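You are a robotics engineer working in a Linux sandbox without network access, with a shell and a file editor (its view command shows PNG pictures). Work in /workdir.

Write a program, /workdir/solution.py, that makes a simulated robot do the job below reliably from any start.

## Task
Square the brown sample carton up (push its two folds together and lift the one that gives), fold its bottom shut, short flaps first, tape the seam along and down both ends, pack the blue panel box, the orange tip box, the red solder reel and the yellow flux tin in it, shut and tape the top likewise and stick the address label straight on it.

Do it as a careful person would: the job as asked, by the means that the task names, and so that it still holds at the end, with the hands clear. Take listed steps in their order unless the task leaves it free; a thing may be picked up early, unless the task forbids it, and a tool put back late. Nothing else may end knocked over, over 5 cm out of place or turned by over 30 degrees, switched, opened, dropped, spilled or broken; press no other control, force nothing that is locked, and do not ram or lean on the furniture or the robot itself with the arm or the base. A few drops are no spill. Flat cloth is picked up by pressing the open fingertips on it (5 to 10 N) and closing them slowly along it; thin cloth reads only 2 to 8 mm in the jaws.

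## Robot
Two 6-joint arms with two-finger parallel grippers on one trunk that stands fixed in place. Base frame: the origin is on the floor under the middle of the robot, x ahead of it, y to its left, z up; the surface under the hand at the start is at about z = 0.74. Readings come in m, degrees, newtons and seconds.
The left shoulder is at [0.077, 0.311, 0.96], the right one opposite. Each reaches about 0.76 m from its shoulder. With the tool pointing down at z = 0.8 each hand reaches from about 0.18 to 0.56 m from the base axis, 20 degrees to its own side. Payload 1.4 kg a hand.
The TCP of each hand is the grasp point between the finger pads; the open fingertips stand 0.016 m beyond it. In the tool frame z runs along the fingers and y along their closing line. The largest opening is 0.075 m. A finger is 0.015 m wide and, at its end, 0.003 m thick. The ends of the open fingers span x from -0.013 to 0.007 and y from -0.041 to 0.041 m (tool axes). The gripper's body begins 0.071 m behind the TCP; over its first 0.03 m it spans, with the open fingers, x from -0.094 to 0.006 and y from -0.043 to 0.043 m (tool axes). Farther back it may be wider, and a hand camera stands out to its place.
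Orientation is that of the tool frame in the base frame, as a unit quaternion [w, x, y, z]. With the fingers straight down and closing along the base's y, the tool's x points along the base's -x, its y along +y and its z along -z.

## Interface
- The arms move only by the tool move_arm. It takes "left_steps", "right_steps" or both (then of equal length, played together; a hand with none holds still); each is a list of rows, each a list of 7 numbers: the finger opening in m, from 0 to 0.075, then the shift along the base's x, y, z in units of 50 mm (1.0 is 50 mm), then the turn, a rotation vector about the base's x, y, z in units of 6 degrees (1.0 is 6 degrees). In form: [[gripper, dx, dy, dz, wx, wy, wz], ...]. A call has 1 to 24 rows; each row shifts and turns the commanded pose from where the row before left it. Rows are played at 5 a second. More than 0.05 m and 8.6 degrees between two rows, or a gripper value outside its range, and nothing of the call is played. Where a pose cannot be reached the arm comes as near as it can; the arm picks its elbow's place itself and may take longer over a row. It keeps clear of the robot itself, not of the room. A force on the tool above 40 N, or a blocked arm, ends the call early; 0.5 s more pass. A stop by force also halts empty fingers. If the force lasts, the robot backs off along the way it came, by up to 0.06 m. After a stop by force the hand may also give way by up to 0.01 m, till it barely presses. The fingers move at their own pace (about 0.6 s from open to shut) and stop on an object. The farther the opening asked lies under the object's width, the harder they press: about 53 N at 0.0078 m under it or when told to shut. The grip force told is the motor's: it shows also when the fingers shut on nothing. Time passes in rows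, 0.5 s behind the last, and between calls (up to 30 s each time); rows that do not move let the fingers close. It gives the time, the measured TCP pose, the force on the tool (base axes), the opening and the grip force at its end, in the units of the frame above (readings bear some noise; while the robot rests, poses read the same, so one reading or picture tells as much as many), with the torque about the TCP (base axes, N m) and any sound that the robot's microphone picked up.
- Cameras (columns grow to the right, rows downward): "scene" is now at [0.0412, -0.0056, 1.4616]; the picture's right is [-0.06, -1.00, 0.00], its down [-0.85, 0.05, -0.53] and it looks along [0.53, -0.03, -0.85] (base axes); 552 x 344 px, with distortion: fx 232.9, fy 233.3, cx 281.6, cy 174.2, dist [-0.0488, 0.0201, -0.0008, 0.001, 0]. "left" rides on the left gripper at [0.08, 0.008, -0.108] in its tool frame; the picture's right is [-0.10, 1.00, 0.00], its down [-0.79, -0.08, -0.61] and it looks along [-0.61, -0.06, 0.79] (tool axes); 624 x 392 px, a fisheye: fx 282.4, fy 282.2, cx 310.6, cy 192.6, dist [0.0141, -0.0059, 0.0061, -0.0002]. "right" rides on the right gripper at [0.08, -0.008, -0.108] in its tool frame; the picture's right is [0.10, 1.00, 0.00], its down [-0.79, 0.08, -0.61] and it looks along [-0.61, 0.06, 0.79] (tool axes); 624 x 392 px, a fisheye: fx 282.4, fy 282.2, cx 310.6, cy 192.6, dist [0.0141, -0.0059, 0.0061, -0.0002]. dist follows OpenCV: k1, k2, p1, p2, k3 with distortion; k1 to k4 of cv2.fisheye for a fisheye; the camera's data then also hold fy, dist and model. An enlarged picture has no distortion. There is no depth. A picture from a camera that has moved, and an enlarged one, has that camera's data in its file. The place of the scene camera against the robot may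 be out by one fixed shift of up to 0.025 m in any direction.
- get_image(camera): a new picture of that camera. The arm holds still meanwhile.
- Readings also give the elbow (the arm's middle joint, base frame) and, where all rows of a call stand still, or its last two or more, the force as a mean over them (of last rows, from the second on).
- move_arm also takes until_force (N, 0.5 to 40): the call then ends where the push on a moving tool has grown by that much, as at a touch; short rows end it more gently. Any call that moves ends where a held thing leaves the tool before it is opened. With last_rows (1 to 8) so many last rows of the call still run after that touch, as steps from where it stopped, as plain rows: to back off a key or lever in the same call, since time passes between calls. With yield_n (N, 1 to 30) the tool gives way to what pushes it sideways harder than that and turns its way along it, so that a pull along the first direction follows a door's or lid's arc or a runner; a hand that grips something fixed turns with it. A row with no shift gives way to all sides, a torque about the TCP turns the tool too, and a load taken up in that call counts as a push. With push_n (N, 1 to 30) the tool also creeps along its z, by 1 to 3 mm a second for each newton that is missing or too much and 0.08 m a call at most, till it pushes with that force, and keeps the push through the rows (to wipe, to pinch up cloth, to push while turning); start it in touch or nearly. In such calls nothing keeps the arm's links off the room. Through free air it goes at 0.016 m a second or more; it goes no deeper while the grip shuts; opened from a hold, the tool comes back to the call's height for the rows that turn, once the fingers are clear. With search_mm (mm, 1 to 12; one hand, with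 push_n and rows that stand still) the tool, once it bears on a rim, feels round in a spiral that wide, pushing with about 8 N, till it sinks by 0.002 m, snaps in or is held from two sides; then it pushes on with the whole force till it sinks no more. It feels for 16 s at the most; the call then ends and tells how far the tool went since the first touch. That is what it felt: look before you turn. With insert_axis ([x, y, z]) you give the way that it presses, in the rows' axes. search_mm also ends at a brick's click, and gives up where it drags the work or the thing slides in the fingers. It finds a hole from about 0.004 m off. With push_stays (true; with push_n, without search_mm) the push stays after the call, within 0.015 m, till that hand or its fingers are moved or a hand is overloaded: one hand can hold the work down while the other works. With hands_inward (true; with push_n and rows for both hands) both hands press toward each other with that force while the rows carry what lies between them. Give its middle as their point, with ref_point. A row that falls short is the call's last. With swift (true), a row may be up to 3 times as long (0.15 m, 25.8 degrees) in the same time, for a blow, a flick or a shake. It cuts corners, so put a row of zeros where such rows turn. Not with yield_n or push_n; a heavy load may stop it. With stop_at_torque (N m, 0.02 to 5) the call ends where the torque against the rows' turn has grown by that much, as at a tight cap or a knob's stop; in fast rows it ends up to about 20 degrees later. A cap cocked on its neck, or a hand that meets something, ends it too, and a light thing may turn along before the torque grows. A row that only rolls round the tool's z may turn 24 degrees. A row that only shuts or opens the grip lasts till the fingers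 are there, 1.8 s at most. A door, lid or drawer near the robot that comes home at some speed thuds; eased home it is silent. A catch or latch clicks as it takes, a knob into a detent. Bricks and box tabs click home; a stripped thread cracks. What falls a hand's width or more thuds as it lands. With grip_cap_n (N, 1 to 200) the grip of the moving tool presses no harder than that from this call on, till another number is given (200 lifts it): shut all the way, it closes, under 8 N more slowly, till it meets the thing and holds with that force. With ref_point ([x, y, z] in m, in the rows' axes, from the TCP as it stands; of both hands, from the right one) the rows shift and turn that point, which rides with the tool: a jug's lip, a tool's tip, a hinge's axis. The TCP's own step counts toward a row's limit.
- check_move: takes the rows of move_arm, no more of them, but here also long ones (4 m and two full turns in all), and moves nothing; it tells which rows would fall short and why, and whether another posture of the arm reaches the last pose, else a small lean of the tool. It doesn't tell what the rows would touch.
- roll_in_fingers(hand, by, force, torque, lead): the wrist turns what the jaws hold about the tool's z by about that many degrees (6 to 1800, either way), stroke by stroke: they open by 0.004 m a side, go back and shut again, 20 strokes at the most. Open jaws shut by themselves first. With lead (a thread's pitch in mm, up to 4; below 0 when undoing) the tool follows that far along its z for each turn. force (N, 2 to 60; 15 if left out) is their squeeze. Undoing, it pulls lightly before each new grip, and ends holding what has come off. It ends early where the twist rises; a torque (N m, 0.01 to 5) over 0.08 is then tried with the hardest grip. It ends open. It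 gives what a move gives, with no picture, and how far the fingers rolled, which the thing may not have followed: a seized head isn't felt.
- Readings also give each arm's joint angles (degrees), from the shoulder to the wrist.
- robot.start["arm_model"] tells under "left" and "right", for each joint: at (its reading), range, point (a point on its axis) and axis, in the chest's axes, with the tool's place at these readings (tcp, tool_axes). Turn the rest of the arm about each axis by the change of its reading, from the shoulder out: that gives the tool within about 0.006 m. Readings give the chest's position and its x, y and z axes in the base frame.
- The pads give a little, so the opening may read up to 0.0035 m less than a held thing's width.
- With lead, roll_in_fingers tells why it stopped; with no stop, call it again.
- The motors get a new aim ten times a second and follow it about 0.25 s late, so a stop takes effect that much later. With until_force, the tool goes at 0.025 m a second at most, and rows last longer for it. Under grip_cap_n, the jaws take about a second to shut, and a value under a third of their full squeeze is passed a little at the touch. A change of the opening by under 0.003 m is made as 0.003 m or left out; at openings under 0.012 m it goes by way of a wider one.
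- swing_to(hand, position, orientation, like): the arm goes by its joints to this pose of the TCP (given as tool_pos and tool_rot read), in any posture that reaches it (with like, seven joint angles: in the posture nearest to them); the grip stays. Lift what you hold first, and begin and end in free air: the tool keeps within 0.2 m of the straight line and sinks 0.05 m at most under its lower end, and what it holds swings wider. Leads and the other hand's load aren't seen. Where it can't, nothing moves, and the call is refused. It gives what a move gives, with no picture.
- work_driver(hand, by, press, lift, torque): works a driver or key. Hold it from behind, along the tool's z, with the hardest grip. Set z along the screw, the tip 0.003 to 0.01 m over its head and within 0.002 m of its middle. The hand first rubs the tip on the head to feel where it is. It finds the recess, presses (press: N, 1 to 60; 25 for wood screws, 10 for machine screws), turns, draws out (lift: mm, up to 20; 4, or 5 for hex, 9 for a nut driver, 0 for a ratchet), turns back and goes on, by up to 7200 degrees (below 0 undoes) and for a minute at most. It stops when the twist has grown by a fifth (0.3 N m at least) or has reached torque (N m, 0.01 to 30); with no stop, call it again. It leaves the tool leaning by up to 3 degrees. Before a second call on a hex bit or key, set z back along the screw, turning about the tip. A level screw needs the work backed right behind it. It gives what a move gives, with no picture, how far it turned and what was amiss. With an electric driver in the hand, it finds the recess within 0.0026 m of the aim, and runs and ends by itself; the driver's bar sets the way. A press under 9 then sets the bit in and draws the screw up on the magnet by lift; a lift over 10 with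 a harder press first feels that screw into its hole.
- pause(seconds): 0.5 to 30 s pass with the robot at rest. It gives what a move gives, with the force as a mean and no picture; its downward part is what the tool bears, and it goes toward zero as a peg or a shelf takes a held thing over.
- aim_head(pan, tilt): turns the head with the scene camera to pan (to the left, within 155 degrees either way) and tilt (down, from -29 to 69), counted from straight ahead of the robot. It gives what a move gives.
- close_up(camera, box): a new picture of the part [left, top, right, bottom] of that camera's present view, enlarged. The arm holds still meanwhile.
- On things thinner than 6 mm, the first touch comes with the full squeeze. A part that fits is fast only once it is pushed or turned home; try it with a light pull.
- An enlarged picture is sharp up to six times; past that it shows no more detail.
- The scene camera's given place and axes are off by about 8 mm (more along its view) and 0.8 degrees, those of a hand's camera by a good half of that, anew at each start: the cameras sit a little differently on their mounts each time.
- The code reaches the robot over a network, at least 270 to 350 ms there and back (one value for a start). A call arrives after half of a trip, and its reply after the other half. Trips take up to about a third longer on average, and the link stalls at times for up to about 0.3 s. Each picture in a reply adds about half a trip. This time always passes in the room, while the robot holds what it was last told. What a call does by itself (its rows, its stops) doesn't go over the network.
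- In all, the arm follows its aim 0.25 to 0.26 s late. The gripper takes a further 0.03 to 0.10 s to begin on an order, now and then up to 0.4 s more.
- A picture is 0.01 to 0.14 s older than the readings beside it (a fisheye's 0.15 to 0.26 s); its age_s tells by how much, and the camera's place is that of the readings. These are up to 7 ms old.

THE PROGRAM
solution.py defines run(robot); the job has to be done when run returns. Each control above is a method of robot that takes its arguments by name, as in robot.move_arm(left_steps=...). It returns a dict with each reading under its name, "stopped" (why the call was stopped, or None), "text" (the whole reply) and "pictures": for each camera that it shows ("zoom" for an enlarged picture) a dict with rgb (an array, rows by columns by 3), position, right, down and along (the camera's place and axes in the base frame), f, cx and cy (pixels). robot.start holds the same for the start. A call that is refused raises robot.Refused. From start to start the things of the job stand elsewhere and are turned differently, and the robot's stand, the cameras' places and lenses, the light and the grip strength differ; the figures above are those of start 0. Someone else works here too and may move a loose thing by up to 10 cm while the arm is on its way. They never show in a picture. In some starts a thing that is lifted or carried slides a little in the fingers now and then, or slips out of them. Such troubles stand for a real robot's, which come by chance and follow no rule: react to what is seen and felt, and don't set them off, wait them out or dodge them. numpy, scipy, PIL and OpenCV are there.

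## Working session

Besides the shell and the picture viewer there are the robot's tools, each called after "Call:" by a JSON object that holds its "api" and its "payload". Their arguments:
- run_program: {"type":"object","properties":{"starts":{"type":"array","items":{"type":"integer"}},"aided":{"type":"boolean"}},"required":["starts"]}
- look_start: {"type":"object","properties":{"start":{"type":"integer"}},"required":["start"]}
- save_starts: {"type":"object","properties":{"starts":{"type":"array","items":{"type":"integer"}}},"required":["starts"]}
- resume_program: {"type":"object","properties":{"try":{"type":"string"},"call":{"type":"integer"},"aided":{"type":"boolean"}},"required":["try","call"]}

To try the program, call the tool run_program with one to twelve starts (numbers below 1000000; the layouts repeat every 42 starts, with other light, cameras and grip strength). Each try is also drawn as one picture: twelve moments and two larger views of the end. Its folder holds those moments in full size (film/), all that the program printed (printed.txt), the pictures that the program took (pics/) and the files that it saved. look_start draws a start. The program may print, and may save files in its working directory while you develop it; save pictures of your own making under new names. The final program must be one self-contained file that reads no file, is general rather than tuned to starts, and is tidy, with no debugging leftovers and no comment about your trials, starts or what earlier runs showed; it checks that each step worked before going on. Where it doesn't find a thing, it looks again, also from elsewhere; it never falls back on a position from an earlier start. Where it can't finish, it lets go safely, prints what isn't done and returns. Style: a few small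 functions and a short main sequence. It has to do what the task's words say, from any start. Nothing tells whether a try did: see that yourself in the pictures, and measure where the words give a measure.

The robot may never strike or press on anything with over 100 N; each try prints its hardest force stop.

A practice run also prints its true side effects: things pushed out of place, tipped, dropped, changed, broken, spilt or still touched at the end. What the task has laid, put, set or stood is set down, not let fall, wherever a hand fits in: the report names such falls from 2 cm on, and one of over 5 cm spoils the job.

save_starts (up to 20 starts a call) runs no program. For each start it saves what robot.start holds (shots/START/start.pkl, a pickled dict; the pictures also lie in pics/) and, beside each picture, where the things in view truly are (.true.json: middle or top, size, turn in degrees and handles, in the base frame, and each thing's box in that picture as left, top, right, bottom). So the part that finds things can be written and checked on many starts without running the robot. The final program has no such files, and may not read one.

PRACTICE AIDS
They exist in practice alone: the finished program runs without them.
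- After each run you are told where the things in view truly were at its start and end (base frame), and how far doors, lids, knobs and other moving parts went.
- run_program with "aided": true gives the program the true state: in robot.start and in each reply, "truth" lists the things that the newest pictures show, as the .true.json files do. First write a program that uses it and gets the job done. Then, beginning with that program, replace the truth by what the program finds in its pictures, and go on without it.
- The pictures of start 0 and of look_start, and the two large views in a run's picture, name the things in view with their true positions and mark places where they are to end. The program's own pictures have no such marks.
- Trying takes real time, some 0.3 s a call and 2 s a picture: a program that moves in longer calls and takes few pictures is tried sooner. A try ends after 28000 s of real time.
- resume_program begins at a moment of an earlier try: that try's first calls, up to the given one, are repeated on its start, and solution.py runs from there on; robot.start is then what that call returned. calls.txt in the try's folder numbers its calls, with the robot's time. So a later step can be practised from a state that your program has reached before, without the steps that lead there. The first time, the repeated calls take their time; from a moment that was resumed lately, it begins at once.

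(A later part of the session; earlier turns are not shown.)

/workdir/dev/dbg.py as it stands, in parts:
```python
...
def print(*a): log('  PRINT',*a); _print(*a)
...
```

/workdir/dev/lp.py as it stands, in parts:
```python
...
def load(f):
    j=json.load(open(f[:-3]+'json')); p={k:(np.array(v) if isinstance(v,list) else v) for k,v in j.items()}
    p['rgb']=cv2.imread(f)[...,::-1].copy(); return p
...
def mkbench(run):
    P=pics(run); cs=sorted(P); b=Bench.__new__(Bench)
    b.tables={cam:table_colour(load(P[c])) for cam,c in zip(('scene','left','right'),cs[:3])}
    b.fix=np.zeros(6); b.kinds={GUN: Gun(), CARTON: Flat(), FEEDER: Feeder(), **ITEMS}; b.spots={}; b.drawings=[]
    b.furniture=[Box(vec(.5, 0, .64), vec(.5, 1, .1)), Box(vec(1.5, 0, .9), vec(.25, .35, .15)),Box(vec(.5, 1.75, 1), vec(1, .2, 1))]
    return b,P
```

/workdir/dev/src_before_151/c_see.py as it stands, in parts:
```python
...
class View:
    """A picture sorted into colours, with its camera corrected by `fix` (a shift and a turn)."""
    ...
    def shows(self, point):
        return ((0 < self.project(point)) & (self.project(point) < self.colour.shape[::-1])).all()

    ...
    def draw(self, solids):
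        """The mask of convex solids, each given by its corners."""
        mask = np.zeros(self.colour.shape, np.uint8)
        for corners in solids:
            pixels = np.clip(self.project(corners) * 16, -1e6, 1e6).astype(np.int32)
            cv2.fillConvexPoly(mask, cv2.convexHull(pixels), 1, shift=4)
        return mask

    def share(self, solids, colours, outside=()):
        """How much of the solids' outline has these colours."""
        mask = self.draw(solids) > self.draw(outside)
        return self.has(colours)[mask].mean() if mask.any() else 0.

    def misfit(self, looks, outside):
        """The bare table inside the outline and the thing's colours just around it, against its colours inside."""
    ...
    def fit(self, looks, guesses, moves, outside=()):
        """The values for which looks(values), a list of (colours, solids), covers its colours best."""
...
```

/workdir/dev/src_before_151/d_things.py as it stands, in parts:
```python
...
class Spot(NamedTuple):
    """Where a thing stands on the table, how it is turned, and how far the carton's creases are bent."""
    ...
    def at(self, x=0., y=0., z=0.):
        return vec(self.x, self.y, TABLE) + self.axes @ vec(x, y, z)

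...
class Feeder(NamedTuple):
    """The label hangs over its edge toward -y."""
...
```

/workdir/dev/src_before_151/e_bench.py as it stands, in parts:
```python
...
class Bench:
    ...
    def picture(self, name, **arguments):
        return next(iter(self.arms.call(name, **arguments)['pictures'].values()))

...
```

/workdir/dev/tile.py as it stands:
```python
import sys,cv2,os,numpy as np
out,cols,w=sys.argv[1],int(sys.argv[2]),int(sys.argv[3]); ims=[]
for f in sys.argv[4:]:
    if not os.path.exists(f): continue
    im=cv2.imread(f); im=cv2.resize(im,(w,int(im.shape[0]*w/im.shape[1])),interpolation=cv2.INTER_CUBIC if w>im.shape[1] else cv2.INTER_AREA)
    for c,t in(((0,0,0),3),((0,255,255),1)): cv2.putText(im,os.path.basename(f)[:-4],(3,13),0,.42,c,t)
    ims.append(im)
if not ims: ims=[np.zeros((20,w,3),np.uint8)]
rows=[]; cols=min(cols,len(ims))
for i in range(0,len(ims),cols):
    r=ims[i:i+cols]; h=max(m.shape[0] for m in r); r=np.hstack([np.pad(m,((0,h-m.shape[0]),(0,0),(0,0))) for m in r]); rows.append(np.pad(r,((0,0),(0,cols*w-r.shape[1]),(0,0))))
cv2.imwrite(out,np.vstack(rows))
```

```bash
cd /workdir && cat src/c_see.py; cat src/e_bench.py
```

```text
# ---------------------------------------------------------------- seeing

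# log(red / green) and log(blue / green), counted from the table's
HUES = {'table': (0, 0), 'blue': (-.12, .25), 'sheen': (.14, .1), 'grey': (.23, -.25), 'card': (.45, -.59),
        'tape': (.62, -.83), 'orange': (.78, -.96), 'red': (1.1, -.36), 'pink': (.6, -.22), 'yellow': (.36, -1.3)}
COLOURS = [*HUES, 'dark', 'white']
FINGERS = np.array([(x, s * y, z) for s in (1, -1) for x, y, z in
                    ((.007, .003, .016), (-.008, .003, .016), (.007, .023, -.05), (-.07, .023, -.05))])


def logs(picture):
    return np.log(cv2.GaussianBlur(picture['rgb'].astype(np.float32), (0, 0), .8) + 8)


def table_colour(picture):
    """The commonest bluish colour."""
    light = logs(picture)
    blueness = light[..., 2] - light[..., 0]
    return np.median(light[blueness > .75 * np.percentile(blueness, 93)], 0)


def shiny(looks):
    """The solids of bare metal, which may mirror the table."""
    return [solid for colours, solids in looks if 'grey' in colours for solid in solids]


class View:
    """A picture sorted into colours, with its camera corrected by `fix` (a shift and a turn)."""

    def __init__(self, picture, table, fix=np.zeros(6)):
        self.picture = picture
        self.correct(fix)
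        self.matrix = np.array([[picture['f'], 0, picture['cx']], [0, picture.get('fy', picture['f']), picture['cy']],
                                [0, 0, 1]])
        self.dist = vec(*picture.get('dist', np.zeros(5)))
        self.fisheye = picture.get('model') == 'fisheye'
        self.cover = 0.                                 # how many pixels speak for the last fit
        light = logs(picture) - table
        self.hue = light[..., (0, 2)] - light[..., 1:2]
        self.colour = np.argmin([((self.hue - centre) ** 2).sum(-1) for centre in HUES.values()], 0)
        grey = self.colour == COLOURS.index('grey')
        self.colour[grey & (light[..., 1] < -.05)] = COLOURS.index('dark')
        self.colour[grey & (light[..., 1] > .3)] = COLOURS.index('white')

    def correct(self, fix):
        self.origin = self.picture['position'] + fix[:3]
        self.axes = cv2.Rodrigues(fix[3:])[0] @ np.column_stack([self.picture[k] for k in ('right', 'down', 'along')])

    def project(self, points):
        local = (points - self.origin) @ self.axes
        flat = local[..., :2] / np.maximum(local[..., 2:], .01)
        radius, k = np.linalg.norm(flat, axis=-1, keepdims=True) + 1e-9, self.dist
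        if self.fisheye:
            flat = flat / radius * np.arctan(radius) * np.polyval([*k[::-1], 1], np.arctan(radius) ** 2)
        else:
            flat = flat * (1 + k[0] * radius ** 2 + k[1] * radius ** 4)
        return flat * np.diag(self.matrix)[:2] + self.matrix[:2, 2]

    def on_level(self, pixels, z):
        """Where the pixels' rays meet the height z."""
        undistort = cv2.fisheye.undistortPoints if self.fisheye else cv2.undistortPoints
        flat = undistort(np.reshape(pixels, (-1, 1, 2)).astype(float), self.matrix, self.dist)[:, 0]
        rays = np.c_[flat, np.ones(len(flat))] @ self.axes.T
        return self.origin + rays * (z - self.origin[2]) / rays[:, 2:]

    def shows(self, point):
        return ((0 < self.project(point)) & (self.project(point) < self.colour.shape[::-1])).all()

    def has(self, colours):
        return np.isin(self.colour, [COLOURS.index(name) for name in colours.split()])

    def draw(self, solids):
        """The mask of convex solids, each given by its corners."""
        mask = np.zeros(self.colour.shape, np.uint8)
        for corners in solids:
            pixels = np.clip(self.project(corners) * 16, -1e6, 1e6).astype(np.int32)
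            cv2.fillConvexPoly(mask, cv2.convexHull(pixels), 1, shift=4)
        return mask

    def share(self, solids, colours, outside=()):
        """How much of the solids' outline has these colours."""
        mask = self.draw(solids) > self.draw(outside)
        return self.has(colours)[mask].mean() if mask.any() else 0.

    def misfit(self, looks, outside):
        """The bare table inside the outline and the thing's colours just around it, against its colours inside."""
        inside = self.draw([solid for _, solids in looks for solid in solids])
        matt = self.draw([solid for colours, solids in looks if colours for solid in solids]) > self.draw(shiny(looks))
        around = cv2.dilate(inside, np.ones((int(inside.sum() ** .5 / 3) | 1,) * 2)) > inside | self.draw(outside)
        colours = set(' '.join(colours for colours, _ in looks).split())
        own = self.has(' '.join(colours - {'dark', 'grey', 'white'} or colours - {'dark'} or colours))
        return (self.has('table')[matt].sum() + own[around].sum()) / (own[inside > 0].sum() + 1)

    def hue_at(self, points):
        return cv2.mean(self.hue,
                        self.draw([Box(point, np.full(3, .003)).corners() for point in points]))[:2] * vec(1, 1)

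    def blobs(self, colours, z, outside=()):
        """The patches of these colours as points at height z, the largest first."""
        mask = cv2.morphologyEx((self.has(colours) > self.draw(outside)).astype(np.uint8),
                                cv2.MORPH_OPEN, np.ones((2, 2)))
        count, labels, stats, _ = cv2.connectedComponentsWithStats(mask)
        order = 1 + np.argsort(-stats[1:, cv2.CC_STAT_AREA])
        return [self.on_level(np.argwhere(labels == i)[:, ::-1], z)
                for i in order[:8] if stats[i, cv2.CC_STAT_AREA] > 8]

    def edge_turn(self, colours, middle, along, out):
        """How far the outline of these colours is turned against the level edge that spans middle +- along."""
        places, offsets = np.linspace(-1, 1, 41), np.arange(-.014, .014, .0005)
        pixels = self.project(middle + places[:, None, None] * along + offsets[:, None] * out).astype(np.float32)
        own = cv2.remap(self.has(colours).astype(np.float32), pixels, None, cv2.INTER_LINEAR)
        reach = offsets[np.cumsum(own - .3, 1).argmax(1)]
        seen = abs(reach) < .012
        if seen.sum() > 15:
            return np.degrees(theilslopes(reach[seen], places[seen])[0]) / np.cross(along, out)[2]

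    def fit(self, looks, guesses, moves, outside=()):
        """The values for which looks(values), a list of (colours, solids), covers its colours best."""
        other = np.where(self.has('table'), -1, -.2)
        worth = {colours: np.where(self.has(colours) > self.draw(outside), 1, other * bool(colours)).astype(np.float32)
                 for colours, _ in looks(guesses[0])}

        def score(values):
            total, covered = 0., np.zeros(self.colour.shape, np.uint8)
            for colours, solids in looks(values):
                mask = cv2.subtract(self.draw(solids), covered)
                total += cv2.mean(worth[colours], mask)[0] * cv2.countNonZero(mask)
                covered |= mask
            return total

        def climb(values, sizes):
            best, start, most = score(values), values, 36 * np.abs(moves).max(0)
            for size in sizes:
                before = None
                while before != best:
                    before = best
                    for move in np.vstack([moves, -moves]) * size:
                        while (abs(values + move - start) <= most).all() and (tried := score(values + move)) > best:
                            best, values = tried, values + move
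            return values, best

        guesses = sorted((vec(*guess) for guess in guesses), key=score)[-4:]
        rough, _ = max((climb(guess, (4, 2)) for guess in guesses), key=lambda found: found[1])
        values, self.cover = climb(rough, (1, .5, .25))
        return values

    def fingertip(self, tcp, axes, reach):
        """The pixel of the shut fingers' tip, within `reach` of where it should be, and how well the wedge fits."""
        tip = tcp + axes @ TIP
        pixel = self.project(tip)
        scale = self.matrix[0, 0] / ((tip - self.origin) @ self.axes[:, 2])
        half, room = int(.022 * scale), int(reach * scale)
        edge = 2 * (half + room)
        column, row = np.clip(np.round(pixel), 0, np.array(self.colour.shape[::-1])).astype(int) + edge
        wedge = np.pad(self.draw([tcp + FINGERS @ axes.T]), edge)
        wedge = wedge[row - half:row + half + 1, column - half:column + half + 1]
        ring = cv2.dilate(wedge, np.ones((half // 2 * 2 + 1,) * 2)) - wedge
        template = (wedge / max(wedge.sum(), 1) - ring / max(ring.sum(), 1)).astype(np.float32)
        dark = np.pad(self.has('dark').astype(np.float32), edge, constant_values=.5)
        half += room
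        dark = dark[row - half:row + half + 1, column - half:column + half + 1]
        match = cv2.matchTemplate(dark, template, cv2.TM_CCORR)
        _, quality, _, place = cv2.minMaxLoc(match)
        return pixel + place - room, quality


def camera_fix(sightings):
    """The scene camera's shift and turn that put the fingertips, each a (view, tcp, axes), where they are seen."""
    fix = np.zeros(6)
    for reach in (.055, .015):
        found = [(view, tcp + axes @ TIP, *view.fingertip(tcp, axes, reach)) for view, tcp, axes in sightings]
        found = [entry for entry in found if entry[3] > .6]

        def misses(fix):
            for view, *_ in sightings:
                view.correct(fix)
            return np.array([(view.project(tip) - pixel) / view.matrix[0, 0] * norm(tip - view.origin)
                             for view, tip, pixel, _ in found]).ravel()

        prior = vec(.02, .02, .02, .012, .012, .012)
        fix = least_squares(lambda fix: np.r_[misses(fix) / .003, fix / prior], fix, loss='soft_l1', x_scale=prior).x
        agreeing = (np.linalg.norm(misses(fix).reshape(-1, 2), axis=1) < .01).sum()
    return fix, agreeing


PARKED = {hand: Aim(vec(.25, .4 * s, .99), leaning(heading(-160 * s))) for hand, s in SIDE.items()}


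class Bench:
    """What is known of the table and the things on it."""

    def __init__(self, arms):
        self.arms = arms
        self.fix = np.zeros(6)
        self.kinds = {GUN: Gun(), CARTON: Flat(), FEEDER: Feeder(), **ITEMS}
        self.spots = {}
        self.gun_home = self.gun_rest = None            # where it belongs, and where it waits between the strips
        self.feeder_home = None
        self.drawings = []                              # the brown patches on the board
        self.furniture = [Box(vec(.5, 0, .72), vec(.5, 1, .1)), Box(vec(.85, 0, .9), vec(.25, .35, .15)),
                          Box(vec(.5, .75, 1), vec(1, .2, 1))]
        self.park()
        arms.call('aim_head', pan=0, tilt=55)
        self.tables = {camera: table_colour(self.picture('get_image', camera=camera)) for camera in ('scene', *SIDE)}
        self.wide()

    def picture(self, name, **arguments):
        return next(iter(self.arms.call(name, **arguments)['pictures'].values()))

    def wide(self):
        self.whole = View(self.picture('get_image', camera='scene'), self.tables['scene'], self.fix)
        return self.whole

    def close(self, point, half):
        """An enlarged view that reaches `half` above and below the point."""
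        size = self.whole.colour.shape[::-1]
        half = vec(1.4, 1) * half * self.whole.matrix[0, 0] / ((point - self.whole.origin) @ self.whole.axes[:, 2])
        middle = np.clip(self.whole.project(point), half, size - half)
        box = [int(edge) for edge in (*(middle - half), *(middle + half))]
        self.detail = View(self.picture('close_up', camera='scene', box=box), self.tables['scene'], self.fix)
        return self.detail

    def from_hand(self, hand):
        return View(self.picture('get_image', camera=hand), self.tables[hand])

    def things(self, *but):
        return [box for name, spot in self.spots.items() if name not in but for box in self.kinds[name].boxes(spot)]

    def obstacles(self, *but):
        return self.furniture + self.things(*but)

    def go(self, stage, *but):
        """Takes the hands through free air to their aims; an idle hand that is in the way is parked first."""
        def apart(hand):
            return arms.apart(hand, joints(hand, stage[hand]), stage[hand].grip)

        arms, obstacles = self.arms, self.obstacles(*but)
        idle = set(SIDE) - set(arms.load)
        for hand in sorted(stage, key=apart, reverse=True):
            if OTHER[hand] in idle and (apart(hand) < .04 or arms.plan(hand, stage[hand], obstacles) is None):
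                arms.travel(OTHER[hand], PARKED[OTHER[hand]], obstacles)
            arms.travel(hand, stage[hand], obstacles)
            idle.discard(hand)

    def park(self, *hands):
        self.go({hand: PARKED[hand] for hand in hands or set(SIDE) - set(self.arms.load)})

    def calibrate(self):
        """Corrects the scene camera's pose by where it sees the fingertips."""
        sightings = []
        for pair in (((.28, .12, .86), (.5, -.1, .86)), ((.5, .1, .86), (.28, -.12, .86)),
                     ((.38, .05, .86), (.44, -.28, .86)), ((.38, .07, .97), (.38, -.07, .97)),
                     ((.5, .2, .89), (.38, -.03, .86))):
            self.go({hand: Aim(vec(*point), leaning(-X, 15, -SIDE[hand] * Y, 35)) for hand, point in zip(SIDE, pair)})
            view = self.close(np.mean(pair, 0), .18)
            for hand, s in SIDE.items():
                tcp, axes = self.arms.pose(hand)
                sightings.append((view, tcp + vec(.002, .007 * s, 0), axes))     # a leaning hand droops
        self.fix, agreeing = camera_fix(sightings)
        self.park()
        if agreeing < 6:
            raise Trouble('the scene camera does not see the fingertips')

    def survey(self):
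        """Finds the table's edges, the board at its back with its drawings, the wall beside it, and all things."""
        view = self.wide()
        top = view.blobs('table', TABLE)[0]
        (self.near, self.right), (self.far, self.left) = np.percentile(top[:, :2], (.2, 99.8), axis=0)
        self.near += .005
        guesses = list(product(self.far - np.arange(.14, .3, .03), np.arange(-.3, .31, .05), (-15, 0, 15)))
        board = Spot(*view.fit(board_looks, guesses, np.diag([.002, .002, .5])))
        self.furniture = [Box(vec(self.near + .35, 0, TABLE - .1), vec(.36, 1, .1)),
                          leaning_board(board.shifted(-.012), .08, .222, .16),
                          Box(vec(.5, self.left + .22, 1), vec(1, .2, 1))]
        patches = view.blobs('card tape orange', TABLE, [board.box((-.6, 0), (-1, 1), (0, 0)).corners()])
        self.drawings = [1.2 * patch - .2 * patch.mean(0) for patch in patches]
        for name in self.kinds:
            self.find(name)

    def hiding(self, name):
        """The outlines of what else is known to stand about."""
        board = self.drawings if name in (CARTON, GUN) else [self.furniture[1].corners()]
        return board + [TRUNK[0].corners()] * (name != CARTON) + [
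            solid for other, spot in self.spots.items() if other != name and self.kinds[other].size[2] > .01
            for _, solids in self.kinds[other].looks(spot) for solid in solids]

    def alike(self, name, view):
        """The outlines of the parts of other things that have this thing's colours and lie ahead of the camera."""
        own = set(self.kinds[name].colour.split())
        return [solid for other, spot in self.spots.items() if other != name
                for colours, solids in self.kinds[other].looks(spot) if own & set(colours.split())
                for solid in solids if ((solid - view.origin) @ view.axes[:, 2] > .02).all()]

    def patches(self, name, view):
        """The places on the table where the view shows the thing's colour."""
        kind = self.kinds[name]
        middles = [np.median(patch, 0)
                   for patch in view.blobs(kind.colour, TABLE + .7 * kind.size[2], self.hiding(name))]
        return [Spot(x, y, 0) for x, y, _ in middles
                if self.near < x < self.far - .08 and self.right < y < self.left][:4]

    def match(self, name, view, guesses):
        """The spot near one of the guesses where the view shows this thing, or None."""
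        kind, hiding = self.kinds[name], self.alike(name, view) if view.fisheye else self.hiding(name)
        guesses = guesses + [guess._replace(bend=bend) for guess in guesses for bend in kind.bends]
        moves = [(.002, 0, 0, 0), (0, .002, 0, 0), *[(0, 0, .2 / kind.size[0], 0)] * bool(kind.period),
                 *[(0, 0, 0, 2), (*.005 * heading(guesses[0].yaw)[:2], 0, 2)] * bool(kind.bends)]

        def spot_of(values):
            return Spot(*values[:3], np.clip(values[3], min(kind.bends, default=0), max(kind.bends, default=0)))

        spot = spot_of(view.fit(lambda values: kind.looks(spot_of(values)), guesses, np.array(moves), hiding))
        looks = kind.looks(spot)
        shares = [[view.share(solids, colours, hiding + shiny(looks)) for colours in (own, 'table')]
                  for own, solids in looks if kind.colour in own]
        if view.fisheye:                                # seen from low down, shiny things mirror the table
            return spot if all(own > .15 for own, _ in shares) else None
        plain = all(own > .2 and own > 2 * table for own, table in shares) and view.shows(spot.at())
        return spot if plain and self.misfit(name, spot) < .25 else None

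    def misfit(self, name, spot):
        """How badly the last enlarged view agrees with the thing's standing at this spot."""
        return self.detail.misfit(self.kinds[name].looks(spot), self.hiding(name) + [self.furniture[1].corners()])

    def search(self, name, view):
        """Where the thing is in this view, however it is turned, or None."""
        last = self.spots.get(name, Spot(0, 0, -90))
        ambiguous = name == CARTON and name in self.spots and not isinstance(self.kinds[name], Standing)
        most = 30 if ambiguous else self.kinds[name].period // 2        # turned far, it can look the same
        offsets = (-.037, .09) if name == GUN else (0,)         # its patches are the hub and the handle
        guesses = [Spot(place.x, place.y, last.yaw + turn, last.bend).shifted(offset)
                   for place in self.patches(name, view) for turn in range(-most, most + 1, 15) for offset in offsets]
        return self.match(name, view, guesses) if guesses else None

    def close_on(self, name, spot):
        size = self.kinds[name].size
        return self.close(spot.at(z=size[2] / 2), .06 + .45 * max(size))

    def sightings(self, name):
        """Tries where the thing was, then all over the table, then again with the arms out of the way."""
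        if name in self.spots:
            spot = self.match(name, self.close_on(name, self.spots[name]), [self.spots[name]])
            if spot and (misfit := self.misfit(name, spot)) > .08 and (other := self.search(name, self.detail)):
                spot = other if self.misfit(name, other) < misfit - .05 else spot
            yield spot
            if name == FEEDER:                          # it is as dark as the hands
                self.park()
            self.wide()
        for _ in range(2):
            for place in self.patches(name, self.whole):
                yield self.search(name, self.close_on(name, place))
            self.park()
            self.wide()

    def find(self, name):
        spot = next(filter(None, self.sightings(name)), None)
        if spot is None:
            raise Trouble('the %s is nowhere to be seen' % name)
        self.spots[name] = spot
        return spot

    def stayed(self, name, spot):
        """Whether the thing is still at the spot. If it seems not to be, it is looked at with the hands away."""
        seen = self.find(name)
        slightly_off = .012 < seen.apart(spot) < .4 * self.kinds[name].size[0]
        if slightly_off and self.misfit(name, spot) < self.misfit(name, seen) + .01:
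            self.spots[name] = spot
        elif seen.apart(spot) > .012:
            self.park()
            self.find(name)
        return self.spots[name].apart(spot) <= .012

    def approach(self, name, plan):
        """Goes to the first stage of plan(spot), afresh if the thing has moved by then. Returns the other stages."""
        for _ in range(4):
            spot = self.spots[name]
            stages = plan(spot)
            self.go(stages[0])
            if self.stayed(name, spot):
                self.go({hand: aim for hand, aim in stages[0].items() if self.arms.aim[hand] is not aim})
                return stages[1:]
        raise Trouble('the %s does not stay in one place' % name)

    def holds(self, spot):
        """Whether the spot is well on the table."""
        return self.near + .06 < spot.x and self.right + .05 < spot.y < self.left - .06

    def room(self, points, *but):
        """How far the points are from the nearest thing."""
        balls = np.c_[points, np.zeros(len(points))]
        return min(box.gap(balls).min() for box in self.furniture[1:] + self.things(*but))


def reachable(name, stages, score):
    if score < -1.4:
        raise Trouble('the %s is out of reach' % name)
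    return stages


def drag(bench, name, top, shift, press):
    """A fingertip presses on the thing's own point `top`, and slides the thing along the table."""
    def plan(spot):
        def way(hand, lean, turn, nearer):              # leant by over 45 degrees, the finger slips
            out = outward(hand, spot.at())
            aim = touching(spot.at(*top) - nearer * out, leaning(spin(2, turn) @ -out, 0, out, lean), -Z)
            return [aim.moved(.05 * Z), aim.moved(.012 * Z), aim.pressing(-press * Z),
                    aim.moved(shift).pressing(-press * Z, .6 * press * unit(shift)),
                    aim.moved(shift).pressing(-press / 3 * Z), aim.moved(shift + .05 * Z)]
        styles = (15, 30, 41), (0, 45, -45, 80, -80), (0, .01, .02)
        return reachable(name, *either(way, bench.obstacles(name), *styles))

    near, *stages = bench.approach(name, plan)
    (hand, touch), = stages[0].items()
    bench.arms.follow(near, within=.003, step=.006)
    try:
        error = bench.arms.feel(hand, touch)
        bench.arms.stroke(*({hand: stage[hand].moved(error)} for stage in stages))
    except Trouble:
        bench.arms.withdraw(hand)
    x, y, *rest = bench.spots[name]
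    bench.spots[name] = Spot(x + shift[0], y + shift[1], *rest)
    if name in ITEMS:                                   # they are small enough to hide behind the fingers
        bench.park()
    bench.find(name)
```

```bash
cd /workdir && cat src/l_label.py src/m_main.py; tail -25 runs/150_start174/calls.txt; ls runs/150_start174/pics | tail -12; python3 dev/tile.py view/t.png 2 780 runs/150_start170/pics/031_scene.png runs/150_start170/pics/037_scene.png runs/150_start170/pics/038_zoom.png runs/150_start170/pics/041_scene.png
```

```text
# ---------------------------------------------------------------- the address label

LABEL_BALLS = beads((.025, 0, 0), (.07, 0, 0), .03, 3)
RAILS = np.vstack([beads((-.01, y, -.085), (-.07, y, -.085), .02, 3) for y in (-.056, .056)])   # of the open fingers
LABEL_END, LABEL_BEND = -.083, .035             # its free end on the feeder, and how far from there it bends


def label_hold(side, swing):
    """Fingers on both faces of the label's free end, swung to one side; the label runs along x from their tips."""
    axes = spin(2, swing) @ frame(X, side * Y)
    return Hold(-axes @ TIP, axes)


def pinching(hold, label, slope, x, z, grip=0.):
    """The lower fingertip at this place over the label's middle line, with the free end bent up by the slope."""
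    return {'left': hold.aim(label.at(x, 0, z), label.axes @ spin(1, slope), -grip / 2 * Z, grip)}


def scooping(bench, feeder):
    """The left hand's stages that scoop the label's free end up and peel it off, their score, and the hold."""
    def way(hand, slope, side, swing):
        deep = .075 * cos(slope) - .003 - .007 * abs(sin(swing))
        start = -.014 + deep * cos(slope) / sin(slope)
        bend = LABEL_BEND - .018 * cos(slope)
        return [pinching(label_hold(side, swing), feeder.shifted(0, LABEL_END, 90),
                         slope, x, Feeder.size[2] + z, grip)[hand]
                for x, z, grip in ((start - .01, .05, .075), (-.016, .006, .075), (start, -deep, .075),
                                   (start + .018, -.5 * deep, .055), (bend - .006, .002, .03),
                                   (bend - .003, .012, .012), (bend, .018 * sin(slope), 0), (bend, .04, 0),
                                   (bend + .02, .12, 0))]

    longer_trunk = TRUNK[0]._replace(middle=TRUNK[0].middle + .1 * Y)       # the hand is not to go round its end
    obstacles = bench.obstacles(FEEDER) + [longer_trunk]
    style, score = easiest('left', way, obstacles, (55, 62, 69), (-1, 1), (0, -14, 14, -28, 28), load=RAILS)
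    return [{'left': aim} for aim in way('left', *style)], score, label_hold(*style[1:])


def veered(feeder, angle):
    """Where the feeder gets to as a push on the front of one side turns it by this angle."""
    return feeder.shifted(.1 * sin(angle), .1 * (1 - cos(angle)), angle)


def push_feeder(bench, goal):
    """Pushes on the front of one side, which turns the feeder as it goes, and takes that place toward the goal."""
    def plan(spot):
        def way(hand, lean, turn):
            inward = sense * spot.axes[:, 0]
            aim = touching(spot.at(*place), leaning(spin(2, turn) @ inward, 0, inward, lean), inward)
            shift = goal.at(*place) - aim.point
            return [aim.moved(.06 * Z - .02 * inward), aim.moved(-.014 * inward), aim.pressing(4 * inward),
                    aim.moved(shift / max(1, norm(shift) / .075))]
        styles = (20, 10, 0), (0, 20, -20, 45, -45)
        return reachable(FEEDER, *either(way, bench.obstacles(FEEDER), *styles, hands=['left']))

    arms, start = bench.arms, bench.spots[FEEDER]
    sense = np.sign((goal.at() - start.at()) @ start.axes[:, 0])
    place = vec(-.06 * sense, -.035, .04)
    near, touch, end = (stage['left'] for stage in bench.approach(FEEDER, plan))
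    arms.follow({'left': near}, within=.003)
    with suppress(Trouble):
        arms.shove('left', touch, end.point - touch.point)
    arms.withdraw('left')
    bench.spots[FEEDER] = start.toward(goal, norm(end.point - touch.point) / norm(goal.at(*place) - touch.point))
    bench.park()
    bench.find(FEEDER)


def peel_label(bench):
    """Feels for the feeder's top with the upper finger, pinches the label's free end and peels it off.

    Returns the hold, or None if the hand was stopped before it had the label.
    """
    def plan(spot):
        stages, _, holds[:] = scooping(bench, spot)
        return stages

    arms, holds = bench.arms, []
    near, down, *rest = (stage['left'] for stage in bench.approach(FEEDER, plan))
    arms.follow({'left': near}, {'left': down}, within=.002, limit=8, step=.004)
    try:
        error = arms.feel('left', down.moved(-.003 * Z).pressing(-4 * Z))
    except Trouble:
        return arms.withdraw('left')
    arms.follow({'left': down.moved(error)}, within=.002, tries=4)
    for aim in rest:
        arms.glide({'left': aim.moved(error)}, step=.005)
    return Hold(*holds)


def label_place(spot):
    return spot.shifted(0, -.037)


def label_edge(bench, spot, height):
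    """The middle of the far edge of the label that reaches out from this spot, in the last enlarged view; or None."""
    view = bench.detail
    x, y, _ = ((np.vstack([spot.at(), *view.blobs('white', TABLE + height)]) - spot.at()) @ spot.axes).T
    near = (abs(x - .045) < .06) & (abs(y) < .052)
    if near.sum() > 500:
        far = np.percentile(x[near], 99)
        edge = spot.shifted(far, np.mean(np.percentile(y[near & (x > far - .012)], (2, 98))))
        turn = view.edge_turn('white', edge.at(z=height), .027 * spot.axes[:, 1], spot.axes[:, 0])
        return edge.shifted(turn=turn or 0)


def label_in_hand(bench, hold):
    """Shows the label over its place to the scene camera. Returns the hold as it is seen to be, or None."""
    def plan(spot):
        return [pinching(hold, Spot(.38, spot.y + .24, -20), 45, 0, .24),
                pinching(hold, label_place(spot), 20, -.025, height)]

    height = bench.kinds[CARTON].rim + .09
    bench.arms.load['left'] = hold.load(LABEL_BALLS)
    stage, = bench.approach(CARTON, plan)
    bench.go(stage)
    bench.arms.follow(stage, within=.002)
    shown = label_place(bench.spots[CARTON]).shifted(-.025)
    bench.close(shown.at(.03, 0, height), .1)
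    if edge := label_edge(bench, shown, height - .022):         # it droops
        turn = spin(2, .6 * (shown.yaw - edge.yaw))             # part of the skew that is seen is only a tilt
        aside = (edge.at() - shown.at() - .065 * turn.T @ shown.axes[:, 0]) @ shown.axes[:, 1]
        return Hold(turn @ (hold.tcp - aside * Y), turn @ hold.axes)
    del bench.arms.load['left']


def veer_needed(bench):
    """How far the feeder has to be turned for the hand to get at the label; it may stand too near the trunk."""
    return max((0, 20, -20, 30, -30, 40, -40, 50, -50, 60, -60),
               key=lambda angle: min(scooping(bench, veered(bench.spots[FEEDER], angle))[1], .45) - abs(angle) / 200)


def take_label(bench):
    """Takes the label off its feeder, and returns the hold on it."""
    for _ in range(4):
        if angle := veer_needed(bench):
            push_feeder(bench, veered(bench.spots[FEEDER], np.clip(angle, -30, 30)))
    for _ in range(4):
        if (hold := peel_label(bench)) and (hold := label_in_hand(bench, hold)):
            bench.kinds[FEEDER] = Feeder(loaded=False)
            return hold
        bench.park()
        bench.find(FEEDER)
    raise Trouble('the label does not come off its feeder')


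def laying(bench, hold):
    """The stages that lay the held label on a long flap. Its far end touches first, and flatly, so as not to slew."""
    return [pinching(hold, label_place(bench.spots[CARTON]), slope, x, bench.kinds[CARTON].rim + z)
            for slope, x, z in ((20, -.012, .075), (20, -.012, .055), (20, -.012, .04),
                                (22, -.013, .028), (45, -.016, .02))]


def pressing_label(bench, x):
    """The right fingertips come down on the label at this place along it."""
    label = label_place(bench.spots[CARTON])
    aim = Aim(label.at(x, 0, bench.kinds[CARTON].rim + .004), leaning(label.axes[:, 0], 30), .036, TIP + .006 * X)
    return [{'right': aim.moved(.014 * Z)}, {'right': aim.pressing(-6 * Z)}]


def label_skew(bench):
    """How far the label on the carton is turned against the seam, or None if it is not there."""
    spot = bench.find(CARTON)
    edge = label_edge(bench, label_place(spot).shifted(-.03), bench.kinds[CARTON].rim + .001)
    return edge and edge.yaw - spot.yaw


def lay_label(bench, hold, first):
    """The right hand holds the label down at `first` while the left one lets go, and then presses it on all along."""
    arms = bench.arms
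    arms.follow(*laying(bench, hold), within=.003, step=.006)
    del arms.load['left']
    ahead, stages = bench.spots[CARTON].axes[:, 0], pressing_label(bench, first)
    bench.go({'right': stages[0]['right'].moved(.03 * Z + .02 * ahead)})
    arms.follow(*stages)
    arms.grip('left', .016)
    arms.glide({'left': arms.aim['left'].moved(.02 * Z - .05 * ahead)}, step=.005)
    arms.withdraw('left', back=.08)
    for x in (.012, -.006, -.024, -.04):
        arms.glide({'right': arms.aim['right'].pressing(NONE).moved(.014 * Z)})
        arms.follow(*pressing_label(bench, x), tries=2)
    arms.withdraw('right', back=.06)
    bench.park()


def stick_label(bench):
    home = bench.feeder_home = bench.find(FEEDER)
    bench.furniture.append(veered(home, veer_needed(bench)).block(*Feeder.size))    # the carton is to keep off there
    bring(bench, -45, within=.035)
    bench.furniture.pop()
    bench.park()
    hold = take_label(bench)
    for first in (.03, .018, .008):
        lay_label(bench, hold, first)
        if (skew := label_skew(bench)) is not None:
            break
        hold = label_in_hand(bench, hold)                       # it may have stayed on the finger
        if not hold:
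            raise Trouble('the label is lost')
    if skew is None or abs(skew) > 6:
        raise Trouble('the label is not stuck on straight')


# ---------------------------------------------------------------- the job

def make_room(bench):
    bench.gun_home, bench.gun_rest = bench.spots[GUN], gun_rest(bench)
    move_gun(bench, bench.gun_rest)
    bench.park()
    for name, hand, _ in packing_list(bench):
        if abs(bench.spots[name].y) < .2:
            clear_behind(bench, hand, name)
    bench.find(CARTON)


def return_gun(bench):
    """Lays the gun as near to where it was as the hand gets, and drags it the rest of the way."""
    goals = [bench.gun_home._replace(x=bench.gun_home.x + out) for out in np.arange(0, .1, .01)]
    move_gun(bench, next((goal for goal in goals if easiest_hold(bench, goal)[1] > .25), goals[-1]))
    for _ in range(3):
        if norm(shift := bench.gun_home.at() - bench.spots[GUN].at()) > .025:
            drag(bench, GUN, HUB, shift, 12)
    bench.park()


def return_feeder(bench):
    for _ in range(4):
        if abs((bench.feeder_home.at() - bench.spots[FEEDER].at()) @ bench.spots[FEEDER].axes[:, 0]) > .015:
            push_feeder(bench, bench.feeder_home)


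STEPS = [('make room', make_room), ('square the carton up', square_up), ('stand it bottom up', stand_up),
         ('fold the short bottom flaps', fold_short), ('fold the long bottom flaps', fold_long),
         ('tape the bottom', tape_seam), ('turn the carton over', turn_over), ('pack it', pack),
         ('fold the short top flaps', fold_short), ('fold the long top flaps', fold_long),
         ('tape the top', tape_seam), ('stick the label on', stick_label), ('put the tape gun back', return_gun),
         ('push the label feeder back', return_feeder)]


def give_up(bench):
    """Sets down what the hands hold, and takes them clear."""
    arms = bench.arms
    for hand in SIDE:
        with suppress(Trouble, arms.robot.Refused):
            if arms.load.pop(hand, None) is not None:
                arms.glide({hand: Aim(*arms.pose(hand), 0., NONE).moved(-.25 * Z)}, until_force=8)
            arms.let_go(hand, .06)
    with suppress(Trouble, arms.robot.Refused):
        bench.park()


def run(robot):
    bench = Bench(Arms(robot))
    steps = [('calibrate the camera', Bench.calibrate), ('find all things', Bench.survey), *STEPS]
    for number, (what, step) in enumerate(steps):
        try:
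            step(bench)
            print('Done: %s.' % what)
        except (Trouble, robot.Refused) as trouble:
            give_up(bench)
            print('Stopped because %s. Not done: %s.' % (trouble, ', '.join(left for left, _ in steps[number:])))
            return
    print('The carton is packed, taped and labelled.')
970 1879.8 s move_arm
971 1880.1 s close_up
972 1881.4 s move_arm
973 1882.4 s move_arm
974 1882.7 s get_image
975 1883.3 s close_up
976 1883.9 s close_up
977 1884.5 s close_up
978 1885.9 s move_arm
979 1886.9 s move_arm
980 1887.2 s get_image
981 1887.7 s close_up
982 1888.3 s close_up
983 1888.9 s close_up
984 1890.3 s move_arm
985 1891.3 s move_arm
986 1891.6 s get_image
987 1892.8 s move_arm
988 1894.2 s move_arm
989 1896.1 s move_arm
990 1897.1 s move_arm
991 1898.5 s move_arm
992 1900.3 s move_arm
993 1902.0 s move_arm
994 1903.6 s move_arm
939_right.json
939_right.png
948_zoom.json
948_zoom.png
950_zoom.json
950_zoom.png
959_zoom.json
959_zoom.png
962_zoom.json
962_zoom.png
999_zoom.json
999_zoom.png
```

View /workdir/view/t.png

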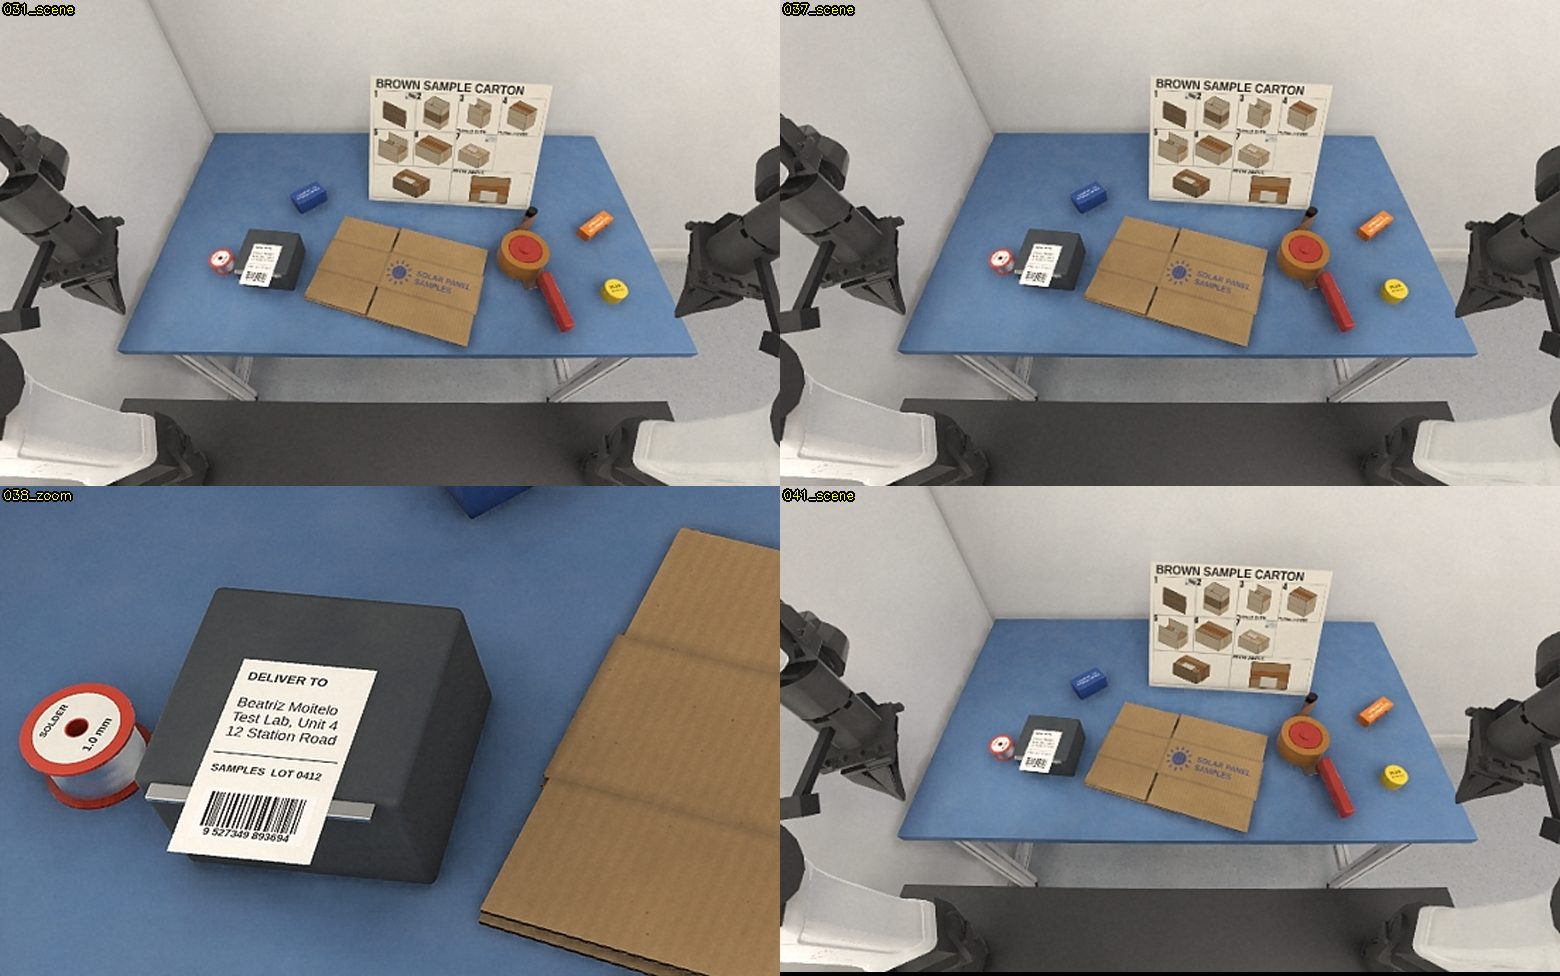

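```bash
cd /workdir && cat > /tmp/a.py <<'E'
exec(open('/workdir/dev/lp.py').read())
import glob
for run,tr in (('150_start170',(.477,.282,-96)),('150_start174',(.327,.338,-123))):
    b,P=mkbench(run)
    cs=sorted(P)
    print(run,[(c,P[c].split('/')[-1]) for c in cs[-12:]])
    for c in cs[-12:]:
        if 'zoom' not in P[c]: continue
        v=View(load(P[c]),b.tables['scene'],b.fix); b.detail=v
        kind=Feeder()
        if not v.shows(Spot(*tr).at()): continue
        guesses=[Spot(tr[0],tr[1],-90+t) for t in range(-180,181,15)]
        moves=[(.002,0,0,0),(0,.002,0,0),(0,0,.2/.12,0)]
        s=Spot(*v.fit(lambda w:kind.looks(Spot(*w)),guesses,np.array(moves),[]))
        looks=kind.looks(s)
        print(c,np.array(s),[[round(v.share(sol,col,[]),2) for col in (own,'table','grey','dark','white','sheen')] for own,sol in looks],round(v.misfit(looks,[]),3))
        pal=np.array([(0,120,255),(0,0,160),(100,100,200),(128,128,128),(160,110,50),(200,130,0),(255,120,0),(255,0,0),(255,150,150),(255,255,0),(0,0,0),(255,255,255)],np.uint8)
        im=pal[v.colour].copy()
        for own,sol in looks:
            cn,_=cv2.findContours(v.draw(sol),0,1); cv2.drawContours(im,cn,-1,(0,255,0),1)
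        cv2.imwrite('/tmp/f_%s_%d.png'%(run,c),np.hstack([v.picture['rgb'],im])[...,::-1])
E
python3 /tmp/a.py; ls /tmp/f_150*
```

```text
150_start170 [(10, '012_zoom.png'), (13, '016_zoom.png'), (16, '020_zoom.png'), (19, '023_zoom.png'), (22, '027_zoom.png'), (25, '031_scene.png'), (26, '032_zoom.png'), (27, '033_zoom.png'), (28, '034_zoom.png'), (31, '037_scene.png'), (32, '038_zoom.png'), (35, '041_scene.png')]
10 [  0.45    0.273 103.333   0.   ] [[np.float64(0.25), np.float64(0.0), np.float64(0.03), np.float64(0.73), np.float64(0.25), np.float64(0.0)], [np.float64(0.9), np.float64(0.01), np.float64(0.01), np.float64(0.9), np.float64(0.08), np.float64(0.0)]] 0.077
13 [  0.488   0.29  -95.      0.   ] [[np.float64(0.94), np.float64(0.0), np.float64(0.06), np.float64(0.0), np.float64(0.94), np.float64(0.0)], [np.float64(0.62), np.float64(0.03), np.float64(0.04), np.float64(0.62), np.float64(0.31), np.float64(0.0)]] 0.086
19 [  0.488   0.289 -95.833   0.   ] [[np.float64(0.9), np.float64(0.0), np.float64(0.1), np.float64(0.0), np.float64(0.9), np.float64(0.0)], [np.float64(0.62), np.float64(0.03), np.float64(0.05), np.float64(0.62), np.float64(0.3), np.float64(0.0)]] 0.151
22 [  0.488   0.289 -95.417   0.   ] [[np.float64(0.91), np.float64(0.0), np.float64(0.08), np.float64(0.0), np.float64(0.91), np.float64(0.0)], [np.float64(0.6), np.float64(0.04), np.float64(0.05), np.float64(0.6), np.float64(0.31), np.float64(0.0)]] 0.185
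27 [  0.488   0.29  -95.417   0.   ] [[np.float64(0.92), np.float64(0.0), np.float64(0.08), np.float64(0.0), np.float64(0.92), np.float64(0.0)], [np.float64(0.59), np.float64(0.04), np.float64(0.04), np.float64(0.59), np.float64(0.32), np.float64(0.0)]] 0.128
28 [  0.488   0.289 -95.833   0.   ] [[np.float64(0.83), np.float64(0.0), np.float64(0.15), np.float64(0.02), np.float64(0.83), np.float64(0.0)], [np.float64(0.63), np.float64(0.03), np.float64(0.07), np.float64(0.63), np.float64(0.28), np.float64(0.0)]] 0.161
32 [  0.488   0.289 -95.833   0.   ] [[np.float64(0.83), np.float64(0.0), np.float64(0.14), np.float64(0.03), np.float64(0.83), np.float64(0.0)], [np.float64(0.63), np.float64(0.03), np.float64(0.07), np.float64(0.63), np.float64(0.27), np.float64(0.0)]] 0.162
150_start174 [(965, '1026_zoom.png'), (968, '1029_zoom.png'), (971, '1032_zoom.png'), (974, '1035_scene.png'), (975, '1036_zoom.png'), (976, '1037_zoom.png'), (977, '1038_zoom.png'), (980, '1041_scene.png'), (981, '1042_zoom.png'), (982, '1043_zoom.png'), (983, '1044_zoom.png'), (986, '1047_scene.png')]
971 [   0.344    0.334 -126.667    0.   ] [[np.float64(0.82), np.float64(0.02), np.float64(0.14), np.float64(0.03), np.float64(0.82), np.float64(0.0)], [np.float64(0.7), np.float64(0.05), np.float64(0.02), np.float64(0.7), np.float64(0.23), np.float64(0.0)]] 0.229
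975 [   0.344    0.335 -125.833    0.   ] [[np.float64(0.82), np.float64(0.02), np.float64(0.13), np.float64(0.03), np.float64(0.82), np.float64(0.0)], [np.float64(0.7), np.float64(0.05), np.float64(0.02), np.float64(0.7), np.float64(0.23), np.float64(0.0)]] 0.23
981 [   0.344    0.335 -125.833    0.   ] [[np.float64(0.82), np.float64(0.02), np.float64(0.13), np.float64(0.03), np.float64(0.82), np.float64(0.0)], [np.float64(0.7), np.float64(0.05), np.float64(0.02), np.float64(0.7), np.float64(0.23), np.float64(0.0)]] 0.23
/tmp/f_150_start170_10.png
/tmp/f_150_start170_13.png
/tmp/f_150_start170_19.png
/tmp/f_150_start170_22.png
/tmp/f_150_start170_27.png
/tmp/f_150_start170_28.png
/tmp/f_150_start170_32.png
/tmp/f_150_start174_971.png
/tmp/f_150_start174_975.png
/tmp/f_150_start174_981.png
```

```bash
cd /workdir && python3 dev/tile.py view/t.png 1 1400 /tmp/f_150_start170_32.png /tmp/f_150_start174_975.png
```

```text
(no output)
```

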